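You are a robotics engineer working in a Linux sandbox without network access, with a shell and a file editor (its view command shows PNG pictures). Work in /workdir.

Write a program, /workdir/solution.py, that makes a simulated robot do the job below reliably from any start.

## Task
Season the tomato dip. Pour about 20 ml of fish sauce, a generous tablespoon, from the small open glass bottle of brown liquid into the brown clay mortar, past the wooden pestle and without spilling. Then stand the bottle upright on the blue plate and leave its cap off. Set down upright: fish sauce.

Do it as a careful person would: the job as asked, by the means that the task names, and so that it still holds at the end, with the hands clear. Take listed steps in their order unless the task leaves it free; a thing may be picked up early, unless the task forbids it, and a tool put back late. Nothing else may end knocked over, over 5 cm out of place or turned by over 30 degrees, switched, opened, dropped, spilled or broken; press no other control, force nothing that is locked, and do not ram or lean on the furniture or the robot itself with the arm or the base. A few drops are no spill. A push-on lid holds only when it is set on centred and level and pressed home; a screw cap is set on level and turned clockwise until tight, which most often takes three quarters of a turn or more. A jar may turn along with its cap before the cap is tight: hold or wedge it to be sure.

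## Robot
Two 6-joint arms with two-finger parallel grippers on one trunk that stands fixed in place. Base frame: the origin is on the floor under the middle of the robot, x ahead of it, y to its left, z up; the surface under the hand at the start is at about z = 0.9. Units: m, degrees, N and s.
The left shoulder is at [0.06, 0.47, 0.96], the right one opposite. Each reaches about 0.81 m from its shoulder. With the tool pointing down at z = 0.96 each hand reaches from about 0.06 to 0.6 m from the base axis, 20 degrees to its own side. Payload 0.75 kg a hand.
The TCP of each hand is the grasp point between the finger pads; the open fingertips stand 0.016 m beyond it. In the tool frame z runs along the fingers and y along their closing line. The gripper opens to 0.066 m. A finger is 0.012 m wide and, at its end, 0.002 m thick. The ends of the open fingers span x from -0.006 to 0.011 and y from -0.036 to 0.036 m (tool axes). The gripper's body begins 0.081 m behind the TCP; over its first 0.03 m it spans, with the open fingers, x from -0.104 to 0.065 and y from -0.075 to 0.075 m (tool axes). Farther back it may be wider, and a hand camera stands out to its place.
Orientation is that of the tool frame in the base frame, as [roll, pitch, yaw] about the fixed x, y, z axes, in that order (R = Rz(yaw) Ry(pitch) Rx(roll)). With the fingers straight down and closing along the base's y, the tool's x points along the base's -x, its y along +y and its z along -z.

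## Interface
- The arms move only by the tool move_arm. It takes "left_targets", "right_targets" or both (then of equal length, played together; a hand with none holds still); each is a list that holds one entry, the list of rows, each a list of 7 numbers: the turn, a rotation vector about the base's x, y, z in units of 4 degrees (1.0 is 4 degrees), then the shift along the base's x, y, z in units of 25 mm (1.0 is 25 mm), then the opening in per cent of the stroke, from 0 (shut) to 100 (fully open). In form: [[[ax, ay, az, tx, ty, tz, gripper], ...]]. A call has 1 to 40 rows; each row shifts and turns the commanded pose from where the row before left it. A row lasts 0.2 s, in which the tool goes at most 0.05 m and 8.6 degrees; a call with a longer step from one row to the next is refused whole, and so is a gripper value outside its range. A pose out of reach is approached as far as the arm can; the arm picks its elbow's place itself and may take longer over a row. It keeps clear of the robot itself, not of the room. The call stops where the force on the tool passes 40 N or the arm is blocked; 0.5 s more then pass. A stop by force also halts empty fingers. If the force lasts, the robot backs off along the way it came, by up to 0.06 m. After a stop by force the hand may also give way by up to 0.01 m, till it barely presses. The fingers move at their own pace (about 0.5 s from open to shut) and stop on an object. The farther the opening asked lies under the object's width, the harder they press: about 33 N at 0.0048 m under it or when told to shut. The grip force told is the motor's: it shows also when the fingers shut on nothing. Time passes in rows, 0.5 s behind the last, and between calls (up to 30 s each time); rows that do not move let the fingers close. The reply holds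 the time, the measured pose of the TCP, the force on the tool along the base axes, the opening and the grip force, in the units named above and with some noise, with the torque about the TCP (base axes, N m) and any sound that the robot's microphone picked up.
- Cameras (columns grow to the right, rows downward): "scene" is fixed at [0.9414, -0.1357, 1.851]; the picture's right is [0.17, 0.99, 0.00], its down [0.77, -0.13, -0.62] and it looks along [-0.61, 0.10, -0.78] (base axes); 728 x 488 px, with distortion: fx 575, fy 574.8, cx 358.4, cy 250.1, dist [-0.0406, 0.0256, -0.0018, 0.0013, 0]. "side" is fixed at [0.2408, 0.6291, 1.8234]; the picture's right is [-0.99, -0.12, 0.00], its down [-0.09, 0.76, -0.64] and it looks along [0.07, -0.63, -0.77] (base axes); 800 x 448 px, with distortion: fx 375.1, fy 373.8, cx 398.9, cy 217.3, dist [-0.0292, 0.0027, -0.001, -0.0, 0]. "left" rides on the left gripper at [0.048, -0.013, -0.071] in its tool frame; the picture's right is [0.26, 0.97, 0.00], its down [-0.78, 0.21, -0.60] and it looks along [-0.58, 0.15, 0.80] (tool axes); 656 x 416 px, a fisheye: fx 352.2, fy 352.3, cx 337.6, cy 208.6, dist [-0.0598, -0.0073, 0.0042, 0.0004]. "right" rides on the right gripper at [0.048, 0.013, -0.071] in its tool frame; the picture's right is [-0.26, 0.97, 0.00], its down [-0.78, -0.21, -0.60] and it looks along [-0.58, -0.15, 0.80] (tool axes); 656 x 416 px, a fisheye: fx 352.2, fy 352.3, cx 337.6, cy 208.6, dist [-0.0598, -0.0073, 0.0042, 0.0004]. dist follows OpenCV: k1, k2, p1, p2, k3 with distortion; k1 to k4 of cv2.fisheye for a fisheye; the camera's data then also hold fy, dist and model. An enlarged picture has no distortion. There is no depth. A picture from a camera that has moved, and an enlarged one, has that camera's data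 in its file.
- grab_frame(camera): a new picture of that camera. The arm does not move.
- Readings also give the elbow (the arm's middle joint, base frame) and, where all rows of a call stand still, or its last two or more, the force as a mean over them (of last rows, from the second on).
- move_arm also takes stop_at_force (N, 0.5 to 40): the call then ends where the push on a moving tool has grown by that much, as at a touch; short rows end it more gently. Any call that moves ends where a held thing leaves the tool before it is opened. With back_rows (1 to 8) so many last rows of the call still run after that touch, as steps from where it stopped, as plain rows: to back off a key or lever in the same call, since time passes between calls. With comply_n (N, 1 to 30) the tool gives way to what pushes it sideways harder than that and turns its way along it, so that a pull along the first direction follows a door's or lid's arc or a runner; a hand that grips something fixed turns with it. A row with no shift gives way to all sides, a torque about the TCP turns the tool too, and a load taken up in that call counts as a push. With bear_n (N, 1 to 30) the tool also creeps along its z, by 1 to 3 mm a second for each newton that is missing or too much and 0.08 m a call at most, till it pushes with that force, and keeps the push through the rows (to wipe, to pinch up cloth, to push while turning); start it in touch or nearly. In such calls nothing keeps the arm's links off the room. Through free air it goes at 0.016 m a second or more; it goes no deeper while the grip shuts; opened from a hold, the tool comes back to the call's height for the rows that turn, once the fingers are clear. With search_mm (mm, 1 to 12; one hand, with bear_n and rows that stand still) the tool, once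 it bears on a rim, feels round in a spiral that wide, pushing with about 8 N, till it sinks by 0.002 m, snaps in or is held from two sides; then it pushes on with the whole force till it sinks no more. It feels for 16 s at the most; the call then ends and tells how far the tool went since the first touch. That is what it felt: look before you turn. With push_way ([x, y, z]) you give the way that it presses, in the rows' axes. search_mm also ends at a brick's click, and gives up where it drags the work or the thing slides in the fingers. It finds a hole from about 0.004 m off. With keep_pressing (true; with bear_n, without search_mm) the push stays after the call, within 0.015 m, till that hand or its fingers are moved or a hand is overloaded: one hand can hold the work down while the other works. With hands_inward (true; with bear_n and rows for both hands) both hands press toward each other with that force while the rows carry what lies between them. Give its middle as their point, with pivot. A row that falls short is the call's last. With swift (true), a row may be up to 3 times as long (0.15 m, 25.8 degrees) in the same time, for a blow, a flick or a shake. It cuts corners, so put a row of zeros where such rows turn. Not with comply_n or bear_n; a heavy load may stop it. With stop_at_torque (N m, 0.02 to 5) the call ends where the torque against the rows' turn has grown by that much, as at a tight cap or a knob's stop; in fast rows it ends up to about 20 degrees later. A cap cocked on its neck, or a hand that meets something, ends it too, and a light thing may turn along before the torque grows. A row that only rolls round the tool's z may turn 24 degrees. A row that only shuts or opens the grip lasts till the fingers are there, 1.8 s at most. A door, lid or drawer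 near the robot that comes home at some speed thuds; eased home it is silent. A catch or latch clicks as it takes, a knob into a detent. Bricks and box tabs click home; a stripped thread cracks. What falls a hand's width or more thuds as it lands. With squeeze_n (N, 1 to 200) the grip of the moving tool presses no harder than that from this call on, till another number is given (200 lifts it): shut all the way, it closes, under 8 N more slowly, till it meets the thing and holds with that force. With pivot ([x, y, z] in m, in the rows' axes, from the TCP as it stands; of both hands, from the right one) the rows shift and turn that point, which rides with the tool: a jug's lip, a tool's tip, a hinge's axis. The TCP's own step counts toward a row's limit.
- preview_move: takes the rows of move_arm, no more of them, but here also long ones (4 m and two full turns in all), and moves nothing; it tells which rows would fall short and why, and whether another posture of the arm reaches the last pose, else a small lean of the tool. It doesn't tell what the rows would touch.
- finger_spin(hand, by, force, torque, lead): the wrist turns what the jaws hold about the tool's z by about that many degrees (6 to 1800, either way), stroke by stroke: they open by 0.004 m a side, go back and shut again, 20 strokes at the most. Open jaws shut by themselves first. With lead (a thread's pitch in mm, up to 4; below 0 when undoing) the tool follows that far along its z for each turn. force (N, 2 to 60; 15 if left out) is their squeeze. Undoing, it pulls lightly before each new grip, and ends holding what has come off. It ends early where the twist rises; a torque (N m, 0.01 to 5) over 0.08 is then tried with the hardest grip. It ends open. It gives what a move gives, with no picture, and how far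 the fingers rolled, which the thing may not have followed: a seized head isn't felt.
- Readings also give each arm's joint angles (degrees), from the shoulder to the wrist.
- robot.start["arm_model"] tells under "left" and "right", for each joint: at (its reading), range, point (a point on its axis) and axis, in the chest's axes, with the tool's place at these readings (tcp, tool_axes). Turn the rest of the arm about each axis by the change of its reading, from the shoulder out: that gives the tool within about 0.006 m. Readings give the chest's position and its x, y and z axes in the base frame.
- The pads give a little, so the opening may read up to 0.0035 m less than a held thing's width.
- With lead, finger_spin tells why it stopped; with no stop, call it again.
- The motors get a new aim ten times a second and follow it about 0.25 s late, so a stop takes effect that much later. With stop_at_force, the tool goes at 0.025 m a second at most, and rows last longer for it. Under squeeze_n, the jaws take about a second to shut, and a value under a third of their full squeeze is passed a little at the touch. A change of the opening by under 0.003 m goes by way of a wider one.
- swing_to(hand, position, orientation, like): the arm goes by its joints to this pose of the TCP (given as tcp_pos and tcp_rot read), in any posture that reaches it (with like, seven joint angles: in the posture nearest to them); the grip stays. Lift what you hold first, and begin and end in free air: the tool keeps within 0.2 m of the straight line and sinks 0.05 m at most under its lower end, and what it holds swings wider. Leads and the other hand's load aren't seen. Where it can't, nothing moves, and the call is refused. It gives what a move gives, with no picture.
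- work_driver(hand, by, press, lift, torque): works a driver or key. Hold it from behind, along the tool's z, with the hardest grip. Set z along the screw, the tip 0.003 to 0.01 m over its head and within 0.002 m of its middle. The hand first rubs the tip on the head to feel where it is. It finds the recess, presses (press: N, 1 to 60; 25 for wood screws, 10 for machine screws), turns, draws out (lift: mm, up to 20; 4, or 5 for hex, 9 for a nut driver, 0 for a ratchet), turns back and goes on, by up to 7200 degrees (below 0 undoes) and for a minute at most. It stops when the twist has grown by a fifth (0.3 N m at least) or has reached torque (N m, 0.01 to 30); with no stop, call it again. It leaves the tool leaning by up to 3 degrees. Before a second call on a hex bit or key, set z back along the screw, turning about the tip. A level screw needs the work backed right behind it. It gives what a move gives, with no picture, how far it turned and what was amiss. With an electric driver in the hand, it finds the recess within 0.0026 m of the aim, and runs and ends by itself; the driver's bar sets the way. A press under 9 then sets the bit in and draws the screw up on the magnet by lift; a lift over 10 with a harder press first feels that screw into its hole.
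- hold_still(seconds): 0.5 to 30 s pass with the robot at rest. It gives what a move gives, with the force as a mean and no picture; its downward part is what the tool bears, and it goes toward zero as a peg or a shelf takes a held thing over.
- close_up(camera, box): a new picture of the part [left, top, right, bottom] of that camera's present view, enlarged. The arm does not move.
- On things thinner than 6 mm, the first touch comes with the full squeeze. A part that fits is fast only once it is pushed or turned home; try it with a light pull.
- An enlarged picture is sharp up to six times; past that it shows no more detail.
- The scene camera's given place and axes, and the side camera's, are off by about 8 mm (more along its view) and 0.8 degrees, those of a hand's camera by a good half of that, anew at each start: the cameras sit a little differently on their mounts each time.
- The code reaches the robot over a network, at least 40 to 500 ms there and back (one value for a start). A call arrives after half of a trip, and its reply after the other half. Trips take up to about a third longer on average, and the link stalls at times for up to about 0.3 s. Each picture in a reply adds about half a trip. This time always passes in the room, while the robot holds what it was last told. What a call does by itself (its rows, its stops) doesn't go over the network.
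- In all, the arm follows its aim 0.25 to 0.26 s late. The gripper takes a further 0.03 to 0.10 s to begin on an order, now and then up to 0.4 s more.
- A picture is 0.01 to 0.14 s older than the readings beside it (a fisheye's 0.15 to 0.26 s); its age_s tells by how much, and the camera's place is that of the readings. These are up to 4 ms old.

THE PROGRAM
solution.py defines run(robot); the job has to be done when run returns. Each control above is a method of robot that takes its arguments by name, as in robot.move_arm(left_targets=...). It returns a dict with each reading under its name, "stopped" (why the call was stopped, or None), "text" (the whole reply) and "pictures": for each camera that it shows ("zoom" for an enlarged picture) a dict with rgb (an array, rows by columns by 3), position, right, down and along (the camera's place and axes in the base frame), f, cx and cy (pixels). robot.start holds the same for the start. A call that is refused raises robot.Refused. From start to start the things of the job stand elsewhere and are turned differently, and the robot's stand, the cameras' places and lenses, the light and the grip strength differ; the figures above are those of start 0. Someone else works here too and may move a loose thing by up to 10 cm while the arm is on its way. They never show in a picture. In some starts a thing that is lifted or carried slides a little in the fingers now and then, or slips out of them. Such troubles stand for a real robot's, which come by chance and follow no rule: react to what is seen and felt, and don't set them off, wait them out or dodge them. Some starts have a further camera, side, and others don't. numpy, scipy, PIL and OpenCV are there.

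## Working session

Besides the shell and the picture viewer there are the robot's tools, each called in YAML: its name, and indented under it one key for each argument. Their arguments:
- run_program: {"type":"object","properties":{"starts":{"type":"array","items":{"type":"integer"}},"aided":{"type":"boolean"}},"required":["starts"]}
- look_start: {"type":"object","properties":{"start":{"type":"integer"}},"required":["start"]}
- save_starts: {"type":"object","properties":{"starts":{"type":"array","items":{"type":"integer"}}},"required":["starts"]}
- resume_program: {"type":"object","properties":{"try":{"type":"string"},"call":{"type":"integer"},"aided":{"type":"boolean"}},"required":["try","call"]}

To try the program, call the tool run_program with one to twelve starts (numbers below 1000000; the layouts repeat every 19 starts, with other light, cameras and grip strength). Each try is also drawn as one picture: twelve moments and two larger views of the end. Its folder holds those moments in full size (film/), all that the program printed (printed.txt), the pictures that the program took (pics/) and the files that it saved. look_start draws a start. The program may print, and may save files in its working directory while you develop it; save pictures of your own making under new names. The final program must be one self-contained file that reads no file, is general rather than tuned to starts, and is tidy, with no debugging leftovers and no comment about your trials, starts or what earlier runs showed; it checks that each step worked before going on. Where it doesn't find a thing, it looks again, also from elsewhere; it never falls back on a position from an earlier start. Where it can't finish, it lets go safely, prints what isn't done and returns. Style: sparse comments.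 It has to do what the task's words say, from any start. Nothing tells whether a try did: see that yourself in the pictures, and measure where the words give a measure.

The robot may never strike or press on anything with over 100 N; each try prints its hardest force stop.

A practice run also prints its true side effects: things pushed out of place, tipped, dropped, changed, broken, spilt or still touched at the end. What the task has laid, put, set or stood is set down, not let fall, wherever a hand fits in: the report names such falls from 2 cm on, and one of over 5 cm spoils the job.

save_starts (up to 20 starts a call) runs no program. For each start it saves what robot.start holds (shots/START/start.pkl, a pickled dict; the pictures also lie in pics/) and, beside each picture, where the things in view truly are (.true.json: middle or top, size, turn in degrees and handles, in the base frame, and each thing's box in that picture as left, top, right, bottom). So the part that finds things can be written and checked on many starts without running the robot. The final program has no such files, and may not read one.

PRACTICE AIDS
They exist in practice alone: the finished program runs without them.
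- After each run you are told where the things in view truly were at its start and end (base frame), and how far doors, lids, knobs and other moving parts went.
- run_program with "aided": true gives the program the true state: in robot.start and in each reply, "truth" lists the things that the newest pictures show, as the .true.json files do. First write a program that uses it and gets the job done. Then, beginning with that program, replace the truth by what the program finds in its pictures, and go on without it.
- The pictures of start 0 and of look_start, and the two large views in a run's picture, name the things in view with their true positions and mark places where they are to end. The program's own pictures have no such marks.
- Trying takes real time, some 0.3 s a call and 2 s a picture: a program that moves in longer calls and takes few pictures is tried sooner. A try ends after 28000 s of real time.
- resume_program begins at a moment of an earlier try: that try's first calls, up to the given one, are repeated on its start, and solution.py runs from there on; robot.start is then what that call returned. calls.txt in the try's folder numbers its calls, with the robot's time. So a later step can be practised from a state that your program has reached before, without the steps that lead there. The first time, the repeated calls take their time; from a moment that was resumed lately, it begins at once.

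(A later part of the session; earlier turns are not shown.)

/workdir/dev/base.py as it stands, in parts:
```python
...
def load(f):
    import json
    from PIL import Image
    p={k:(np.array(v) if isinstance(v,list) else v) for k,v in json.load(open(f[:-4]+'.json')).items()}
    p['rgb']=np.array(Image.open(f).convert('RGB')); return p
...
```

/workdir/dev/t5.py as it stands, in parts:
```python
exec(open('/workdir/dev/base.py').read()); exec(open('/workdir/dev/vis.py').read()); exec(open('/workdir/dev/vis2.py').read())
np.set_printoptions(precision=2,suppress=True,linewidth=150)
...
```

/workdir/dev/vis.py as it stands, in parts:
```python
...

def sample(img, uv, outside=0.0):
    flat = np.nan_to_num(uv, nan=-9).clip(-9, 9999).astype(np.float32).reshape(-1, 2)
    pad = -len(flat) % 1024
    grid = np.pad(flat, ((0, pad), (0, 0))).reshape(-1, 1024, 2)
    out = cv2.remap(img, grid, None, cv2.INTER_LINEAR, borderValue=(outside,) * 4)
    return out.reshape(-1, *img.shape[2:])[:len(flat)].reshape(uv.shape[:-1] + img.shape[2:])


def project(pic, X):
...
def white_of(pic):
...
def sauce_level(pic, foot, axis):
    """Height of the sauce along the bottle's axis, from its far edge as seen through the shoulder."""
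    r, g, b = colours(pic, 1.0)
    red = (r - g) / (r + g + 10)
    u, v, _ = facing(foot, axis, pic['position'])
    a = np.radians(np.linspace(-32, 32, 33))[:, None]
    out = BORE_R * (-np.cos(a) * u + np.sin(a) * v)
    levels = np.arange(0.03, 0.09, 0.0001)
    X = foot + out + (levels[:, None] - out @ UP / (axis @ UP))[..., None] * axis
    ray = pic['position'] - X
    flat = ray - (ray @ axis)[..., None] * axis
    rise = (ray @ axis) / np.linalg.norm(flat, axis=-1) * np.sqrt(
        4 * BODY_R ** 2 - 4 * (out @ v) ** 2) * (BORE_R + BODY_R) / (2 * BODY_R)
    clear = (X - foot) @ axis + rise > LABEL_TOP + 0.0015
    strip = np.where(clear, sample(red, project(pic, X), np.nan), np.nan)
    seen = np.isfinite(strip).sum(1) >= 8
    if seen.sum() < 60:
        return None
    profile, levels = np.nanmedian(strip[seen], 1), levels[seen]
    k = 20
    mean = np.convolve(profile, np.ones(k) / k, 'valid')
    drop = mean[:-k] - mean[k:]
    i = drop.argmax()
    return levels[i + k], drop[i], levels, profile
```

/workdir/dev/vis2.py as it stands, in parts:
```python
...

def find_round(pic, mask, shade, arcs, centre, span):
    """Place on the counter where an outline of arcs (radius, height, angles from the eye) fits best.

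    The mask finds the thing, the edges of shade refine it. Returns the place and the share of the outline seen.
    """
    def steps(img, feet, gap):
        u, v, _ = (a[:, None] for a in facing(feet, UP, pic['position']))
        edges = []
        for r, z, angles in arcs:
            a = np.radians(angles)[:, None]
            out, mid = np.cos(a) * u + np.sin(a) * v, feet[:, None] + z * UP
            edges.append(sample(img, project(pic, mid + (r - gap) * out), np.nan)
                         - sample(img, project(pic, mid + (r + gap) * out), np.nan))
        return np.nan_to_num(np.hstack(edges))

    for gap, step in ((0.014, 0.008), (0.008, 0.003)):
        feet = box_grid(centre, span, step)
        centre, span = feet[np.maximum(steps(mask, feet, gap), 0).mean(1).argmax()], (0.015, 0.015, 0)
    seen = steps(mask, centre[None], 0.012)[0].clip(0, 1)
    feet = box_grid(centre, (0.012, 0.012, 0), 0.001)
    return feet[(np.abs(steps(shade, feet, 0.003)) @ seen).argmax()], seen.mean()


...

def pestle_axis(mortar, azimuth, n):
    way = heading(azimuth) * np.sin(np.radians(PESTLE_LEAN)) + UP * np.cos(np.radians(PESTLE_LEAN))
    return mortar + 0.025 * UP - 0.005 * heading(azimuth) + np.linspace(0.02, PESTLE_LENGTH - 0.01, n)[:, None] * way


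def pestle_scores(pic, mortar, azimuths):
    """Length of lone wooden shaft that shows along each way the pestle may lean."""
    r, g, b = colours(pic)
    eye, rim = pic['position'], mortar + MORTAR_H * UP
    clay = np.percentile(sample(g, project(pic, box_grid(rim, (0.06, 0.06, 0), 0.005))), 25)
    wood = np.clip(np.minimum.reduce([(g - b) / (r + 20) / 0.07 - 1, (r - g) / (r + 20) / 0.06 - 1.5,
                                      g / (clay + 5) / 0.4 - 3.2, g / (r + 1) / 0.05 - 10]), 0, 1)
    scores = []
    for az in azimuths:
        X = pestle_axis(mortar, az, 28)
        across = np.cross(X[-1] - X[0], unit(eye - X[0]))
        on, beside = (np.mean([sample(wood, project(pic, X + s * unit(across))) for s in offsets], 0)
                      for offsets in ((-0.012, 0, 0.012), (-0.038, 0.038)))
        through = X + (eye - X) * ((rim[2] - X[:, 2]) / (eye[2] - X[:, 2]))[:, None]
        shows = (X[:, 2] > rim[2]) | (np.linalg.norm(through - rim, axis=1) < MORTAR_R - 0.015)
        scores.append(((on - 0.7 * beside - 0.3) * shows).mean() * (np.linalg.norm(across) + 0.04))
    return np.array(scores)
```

View /workdir/pics/a.png

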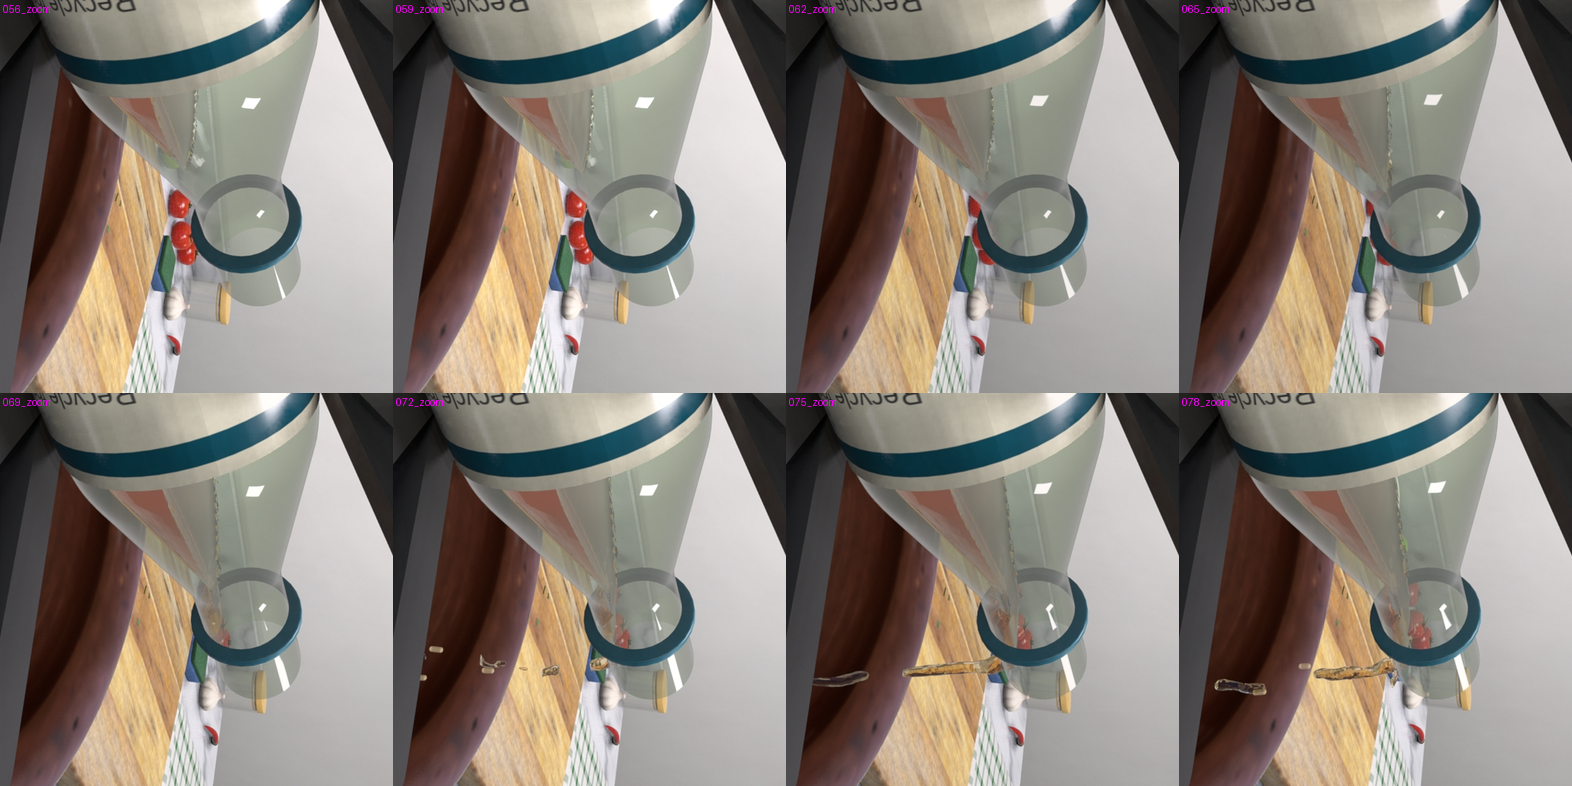

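```bash
cd /workdir; mkdir -p src; cat > src/a_head.py <<'E'
"""Pour about 20 ml of fish sauce into the mortar, then stand the bottle on the blue plate."""
import itertools

import cv2
import numpy as np
from scipy.spatial.distance import cdist
from scipy.spatial.transform import Rotation as Rot

UP = np.array([0.0, 0.0, 1.0])
COUNTER = 0.9
WORK_MIDDLE, WORK_SPAN = np.array([0.47, 0.0, COUNTER]), (0.24, 0.5, 0)

# The things' shapes, in m from their foot.
BODY_R, BORE_R, RING_R = 0.026, 0.024, 0.0138
BANDS = ((0.0292, 0.034), (0.090, 0.095))
LABEL_TOP, RING_Z, MOUTH_Z, LIP_R = 0.097, 0.155, 0.173, 0.01
PLATE_R, PLATE_FLAT_R, PLATE_RIM, PLATE_FLOOR = 0.134, 0.065, 0.023, 0.009
MORTAR_R, MORTAR_H, MORTAR_FOOT_R = 0.106, 0.162, 0.062
PESTLE_R, PESTLE_LEAN, PESTLE_LENGTH = 0.025, 28, 0.3

GRIP_Z, GRIP_PITCH, STANDOFF = 0.084, 14, 0.13
DOSE_ML = 20.0
ML_PER_M = np.pi * BORE_R ** 2 * 1e6


class Failed(Exception):
    pass


def unit(v):
    return v / (np.linalg.norm(v) + 1e-12)


def turn(axis, degrees):
    return Rot.from_rotvec(np.radians(degrees) * unit(np.asarray(axis, float))).as_matrix()


def angle_between(a, b):
    return np.degrees(np.arctan2(np.linalg.norm(np.cross(a, b)), a @ b))


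def turn_onto(a, b):
    return turn(np.cross(a, b), angle_between(a, b))


def heading(azimuth):
    return np.array([np.cos(np.radians(azimuth)), np.sin(np.radians(azimuth)), 0.0])


def side_grip(azimuth):
    """Tool axes for a grip from the side, the hand camera below and looking up the bottle."""
    return turn(UP, azimuth) @ turn([0, 1, 0], 90 + GRIP_PITCH)


def box_grid(centre, span, step):
    axes = [np.arange(-round(s / step), round(s / step) + 1) * step for s in span]
    return centre + np.stack(np.meshgrid(*axes, indexing='ij'), -1).reshape(-1, 3)


def pestle_axis(mortar, azimuth, n):
    way = heading(azimuth) * np.sin(np.radians(PESTLE_LEAN)) + UP * np.cos(np.radians(PESTLE_LEAN))
    return mortar + 0.025 * UP - 0.005 * heading(azimuth) + np.linspace(0.02, PESTLE_LENGTH - 0.01, n)[:, None] * way


E
python3 - <<'E'
import re
v=open('/workdir/dev/vis.py').read(); v=v[v.index('def sample'):]
w=open('/workdir/dev/vis2.py').read(); w=w[w.index('def find_round'):]
w=w[:w.index('def pestle_axis')]+w[w.index('def pestle_scores'):]
v=v.replace("return levels[i + k], drop[i], levels, profile","return levels[i + k], drop[i]")
extra='''

def mount_error(pic, p, R):
    """Where the hand camera sits against its given place, in tool axes, from the outline of the open fingers."""
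    grey = np.log(cv2.GaussianBlur(pic['rgb'].astype(np.float32).mean(2), (0, 0), 0.7) + 15)
    back, rows = np.linspace(0.003, 0.04, 10), []
    for s in (-1, 1):
        rows += [((-0.001 - 0.34 * b, s * (0.033 + 0.09 * b), 0.016 - b), (-1, 0, 0)) for b in back]
        rows += [((0.009 + 0.32 * b, s * (0.033 + 0.09 * b), 0.016 - b), (1, 0, 0)) for b in back[:3]]
        rows += [((x, s * 0.033, 0.016), (0, 0, 2)) for x in np.linspace(0.001, 0.007, 5)]
    edge, outward = (np.array(c) for c in zip(*rows))
    best = np.zeros(3)
    for span, step, gap in ((0.014, 0.001, 0.0015), (0.0015, 0.00025, 0.0005)):
        shifts = box_grid(best, [span] * 3, step)
        beside, on = (sample(grey, project(pic, p + (edge + s * outward - shifts[:, None]) @ R.T)) for s in (gap, -gap))
        contrast = np.clip(beside - on, 0, 1).mean(1)
        best = shifts[contrast.argmax()]
    return best if contrast.max() > 0.25 else np.zeros(3)


'''
open('/workdir/src/b_vision.py','w').write(v.rstrip()+'\n\n\n'+w.rstrip()+'\n'+extra)
E
cat > src/c_arm.py <<'E'
class Arm:
    """One arm. Its joints stick, so every move is planned in joint angles and aimed past their play."""
    PLAY = np.array([0.2, 0.85, 0.45, 0.15, 0.2, 0.3])
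    HAND = np.array(
        [(0.004, s * (0.034 + 0.25 * b), 0.016 - b, 0.004 + 0.17 * b)
         for s in (-1, 1) for b in np.linspace(0, 0.08, 6)]
        + [(x, y, -0.1, 0.02) for x in (-0.02, 0.015) for y in (-0.057, -0.02, 0.02, 0.057)]
        + [(x, y, -0.1, 0.02) for x in (-0.086, -0.053, 0.046) for y in (-0.02, 0.02)]
        + [(0, 0, z, 0.048) for z in (-0.135, -0.165, -0.2)])

    def __init__(self, robot, hand):
        self.robot, self.hand = robot, hand
        model, chest = robot.start['arm_model'][hand], np.array(robot.start['chest position'])
        points = np.array(model['point']) + chest
        self.shoulder, upper = points[1], points[3] - points[1]
        self.links = np.linalg.norm([upper, points[5] - points[3], model['tcp'] + chest - points[5]], axis=1)
        bend = angle_between(upper, UP) * np.sign(upper[0]) - model['at'][1]
        side = np.sign(model['axis'][0][2])
        self.signs, self.zeros = np.array([side, 1, 1, side, 1, side]), np.array([0, bend, -bend, 0, 0, 0])
        self.limits = np.delete(model['range'], 2, 0) + self.zeros[:, None]
        self.trim, self.play, self.opening = np.eye(3), np.zeros(6), 100
        self.read(robot.start)
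        self.home = self.aim = self.q

    def read(self, reply):
        self.p = np.array(reply[self.hand + '_tcp_pos'], float)
        self.R = Rot.from_euler('xyz', reply[self.hand + '_tcp_rot'], degrees=True).as_matrix() @ self.trim
        self.width = reply[self.hand + '_width']
        angles = np.delete(reply[self.hand + '_joint angles'], 2) * self.signs + self.zeros
        self.branch = 1 if angles[4] > 0 else -1
        q = self.ik(self.p, self.R, self.branch)
        self.q = q if q is not None and np.abs(q - angles).max() < 10 else angles

    def retrim(self, correction):
        """Take the tool to be truly turned by this rotation from where it is read."""
        self.trim = self.trim @ self.R.T @ correction @ self.R
        self.R = correction @ self.R

    def ik(self, p, R, branch=-1):
        R = R @ self.trim.T
        a, b, c = self.links
        w = p - c * R[:, 2] - self.shoulder
        d = np.linalg.norm(w)
        if not 0.1 < d < a + b - 0.001:
            return None
        base = np.degrees(np.arctan2(w[1], w[0]))
        upper = np.degrees(np.arccos(w[2] / d) - np.arccos((a * a + d * d - b * b) / (2 * a * d)))
        elbow = 180 - np.degrees(np.arccos((a * a + b * b - d * d) / (2 * a * b)))
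        M = Rot.from_euler('ZY', [base, upper + elbow], degrees=True).as_matrix().T @ R * branch
        wrist = np.arctan2(M[1, 2], M[0, 2]), branch * np.arccos(np.clip(branch * M[2, 2], -1, 1)), \
            np.arctan2(M[2, 1], -M[2, 0])
        return np.array([base, upper, elbow, *np.degrees(wrist)])

    def chain(self, q):
        """Elbow, wrist, TCP and the tool's axes as they are read."""
        upper, fore = Rot.from_euler('ZY', [[q[0], q[1]], [q[0], q[1] + q[2]]], degrees=True).as_matrix()
        R = fore @ Rot.from_euler('ZYZ', q[3:], degrees=True).as_matrix()
        elbow = self.shoulder + self.links[0] * upper[:, 2]
        wrist = elbow + self.links[1] * fore[:, 2]
        return elbow, wrist, wrist + self.links[2] * R[:, 2], R

    def pose(self, q):
        p, R = self.chain(q)[2:]
        return p, R @ self.trim

    def balls(self, q, load=()):
        """Hand, load and forearm as rows of x, y, z and radius."""
        elbow, wrist, p, R = self.chain(q)
        own = np.vstack([self.HAND, *load])
        return np.vstack([np.column_stack([p + own[:, :3] @ (R @ self.trim).T, own[:, 3]]),
                          np.column_stack([np.linspace(wrist, elbow, 7), [0.04] * 7])])

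    def freedom(self, q):
        """How far the posture is from stretched, from a straight wrist and from the stops: 1 is ample, 0 too little."""
        stops = np.minimum(q - self.limits[:, 0], self.limits[:, 1] - q).min()
        return min((q[2] - 16) / 25, (abs(q[4]) - 8) / 20, (stops - 4) / 20)

    def line(self, stops, step=0.02, sweep=4.0):
        """Joint path in straight lines through these poses, one entry a row, or None where it can't be followed."""
        path, (p0, R0) = [self.q], (self.p, self.R)
        for p, R in stops:
            spin = Rot.from_matrix(R @ R0.T).as_rotvec()
            n = int(np.ceil(1.57 * max(np.linalg.norm(p - p0) / step, np.degrees(np.linalg.norm(spin)) / sweep)))
            for t in (1 - np.cos(np.linspace(0, np.pi, n + 1)[1:])) / 2:
                q = self.ik(p0 + t * (p - p0), Rot.from_rotvec(t * spin).as_matrix() @ R0, self.branch)
                if q is None or np.abs(q - path[-1]).max() > 30:
                    return None
                if (q < self.limits[:, 0]).any() or (q > self.limits[:, 1]).any():
                    return None
                path.append(q)
            p0, R0 = p, R
        return path[1:]

    def follow(self, path, **options):
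        q, sag, rows = self.q, self.aim - self.q - self.play, []
        for goal in path:
            self.play = np.where(np.abs(goal - q) > 0.1 * self.PLAY, self.PLAY * np.sign(goal - q), self.play)
            (p0, R0), q = self.pose(self.aim), goal
            self.aim = q + sag + self.play
            p, R = self.pose(self.aim)
            row = np.r_[np.degrees(Rot.from_matrix(R @ R0.T).as_rotvec()) / 4, (p - p0) / 0.025]
            n = int(max(np.linalg.norm(row[:3]) / 2.1, np.linalg.norm(row[3:]) / 1.95)) + 1
            rows += [[*(row / n).tolist(), self.opening]] * n
        for i in range(0, len(rows), 40):
            reply = self.robot.move_arm(**{self.hand + '_targets': [rows[i:i + 40]]}, **options)
            self.read(reply)
            if reply['stopped']:
                self.aim = self.q
                raise Failed(f"the {self.hand} arm was stopped: {reply['stopped']}")

    def go(self, p, R, tolerance=0.003, **pace):
        for attempt in range(4):
            off = Rot.from_matrix(R @ self.R.T).magnitude() * 0.2 + np.linalg.norm(p - self.p)
            if attempt and off < tolerance:
                return
            path = self.line([(p, R)], **pace)
            if path is None:
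                raise Failed(f'the {self.hand} arm cannot get there')
            self.follow(path + path[-1:])

    def swing(self, q):
        p, R = self.chain(q)[2:]
        reply = self.robot.swing_to(hand=self.hand, position=p.tolist(),
                                    orientation=Rot.from_matrix(R).as_euler('xyz', degrees=True).tolist(),
                                    like=np.insert((q - self.zeros) * self.signs, 2, 0).tolist())
        self.aim, self.play = q, self.PLAY * np.sign(q - self.q)
        self.read(reply)
        if reply['stopped']:
            self.aim = self.q
            raise Failed(f"the {self.hand} arm was stopped: {reply['stopped']}")

    def grip(self, opening):
        self.opening = opening
        self.follow([self.q] * 4)


class Camera:
    """A fixed camera, or one that rides on an arm. Its pictures carry the best known camera pose."""

    def __init__(self, robot, name, arm=None):
        self.robot, self.name, self.arm = robot, name, arm
        self.wide = wide = robot.start['pictures'][name]
        self.white = white_of(wide)
        self.place = np.array(wide['position'], float)
        self.axes = np.column_stack([wide['right'], wide['down'], wide['along']])
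        if arm:
            self.place = (self.place - arm.p) @ arm.R + mount_error(wide, arm.p, arm.R)
            self.axes = arm.R.T @ self.axes

    def posed(self, pic):
        p, R = (self.arm.p, self.arm.R) if self.arm else (0, np.eye(3))
        right, down, along = (R @ self.axes).T
        return dict(pic, white=self.white, position=p + R @ self.place, right=right, down=down, along=along)

    def frame(self):
        return self.posed(self.robot.grab_frame(camera=self.name)['pictures'][self.name])

    def zoom(self, centre, radius):
        wide = self.posed(self.wide)
        size = np.array(wide['rgb'].shape[1::-1])
        middle = project(wide, centre).clip(8, size - 8)
        half = max(16, wide['f'] * np.arctan(radius / np.linalg.norm(centre - wide['position'])))
        box = np.r_[middle - half, middle + half].clip(0, np.r_[size, size]).astype(int)
        return self.posed(self.robot.close_up(camera=self.name, box=box.tolist())['pictures']['zoom'])

    def tool_pose(self, eye, target, roll):
        """The tool's pose that puts this hand camera at eye, looking at the target."""
        along = unit(target - eye)
        right = turn(along, roll) @ unit(np.cross(along, UP))
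        R = np.column_stack([right, np.cross(along, right), along]) @ self.axes.T
        return eye - R @ self.place, R


E
cat > dev/t6.py <<'E'
import pickle,types
for f in 'a_head b_vision c_arm'.split(): exec(open(f'/workdir/src/{f}.py').read())
np.set_printoptions(precision=3,suppress=True,linewidth=150)
s=pickle.load(open('shots/17/start.pkl','rb')); robot=types.SimpleNamespace(start=s)
for h in('left','right'):
    a=Arm(robot,h); print(a.q,s[h+'_joint angles'],a.limits.T,a.pose(a.q)[0],a.p,np.abs(a.pose(a.q)[1]-a.R).max())
    print(Camera(robot,h,a).place)
print(side_grip(5))
log=pickle.load(open('runs/004_start17/log.pkl','rb'))
for t,r in log:
    if 'right_tcp_pos' in r and t in('swing','at','t45','t64'):
        a.read(r); print(t,a.q,np.delete(r['right_joint angles'],2)*a.signs+a.zeros-a.q)
E
python3 dev/t6.py
```

```text
[ -0.154  -8.001  79.498   0.105 108.903  -0.12 ] [0.1, -19.2, 0.0, 90.7, -0.1, 108.9, 0.1] [[-175.     -92.766   -9.234 -175.    -105.    -175.   ]
 [ 175.      81.234  166.766  175.     126.     175.   ]] [0.301 0.47  1.158] [0.301 0.47  1.158] 2.220446049250313e-16
[ 0.051 -0.014 -0.069]
[  0.012  -8.045  79.5     0.106 108.846   0.146] [0.0, -19.2, 0.0, 90.7, 0.1, 108.9, 0.1] [[-175.     -92.776   -9.224 -175.    -105.    -175.   ]
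 [ 175.      81.224  166.776  175.     126.     175.   ]] [ 0.301 -0.47   1.159] [ 0.301 -0.47   1.159] 4.98732999343332e-16
[ 0.052  0.013 -0.072]
[[-0.241 -0.087  0.967]
 [-0.021  0.996  0.085]
 [-0.97   0.    -0.242]]
swing [ 82.527  15.666  86.27   99.75  -75.198 -80.672] [-0.027  0.059 -0.095  0.05  -0.002 -0.028]
at [ 66.363  35.141  90.848  83.13  -59.863 -55.209] [ 0.037 -0.016 -0.072  0.17   0.063 -0.191]
t45 [ 55.914  16.648  89.705  91.856 -46.094 -33.935] [-0.014 -0.023 -0.03   0.044  0.094 -0.065]
t64 [ 47.579   8.762 100.257  84.553 -37.508  -9.589] [ 0.021  0.062 -0.081  0.147  0.008 -0.211]
t45 [ 54.685  14.003  93.286  88.029 -42.4   -30.626] [ 0.015  0.022 -0.01   0.171  0.    -0.174]
```

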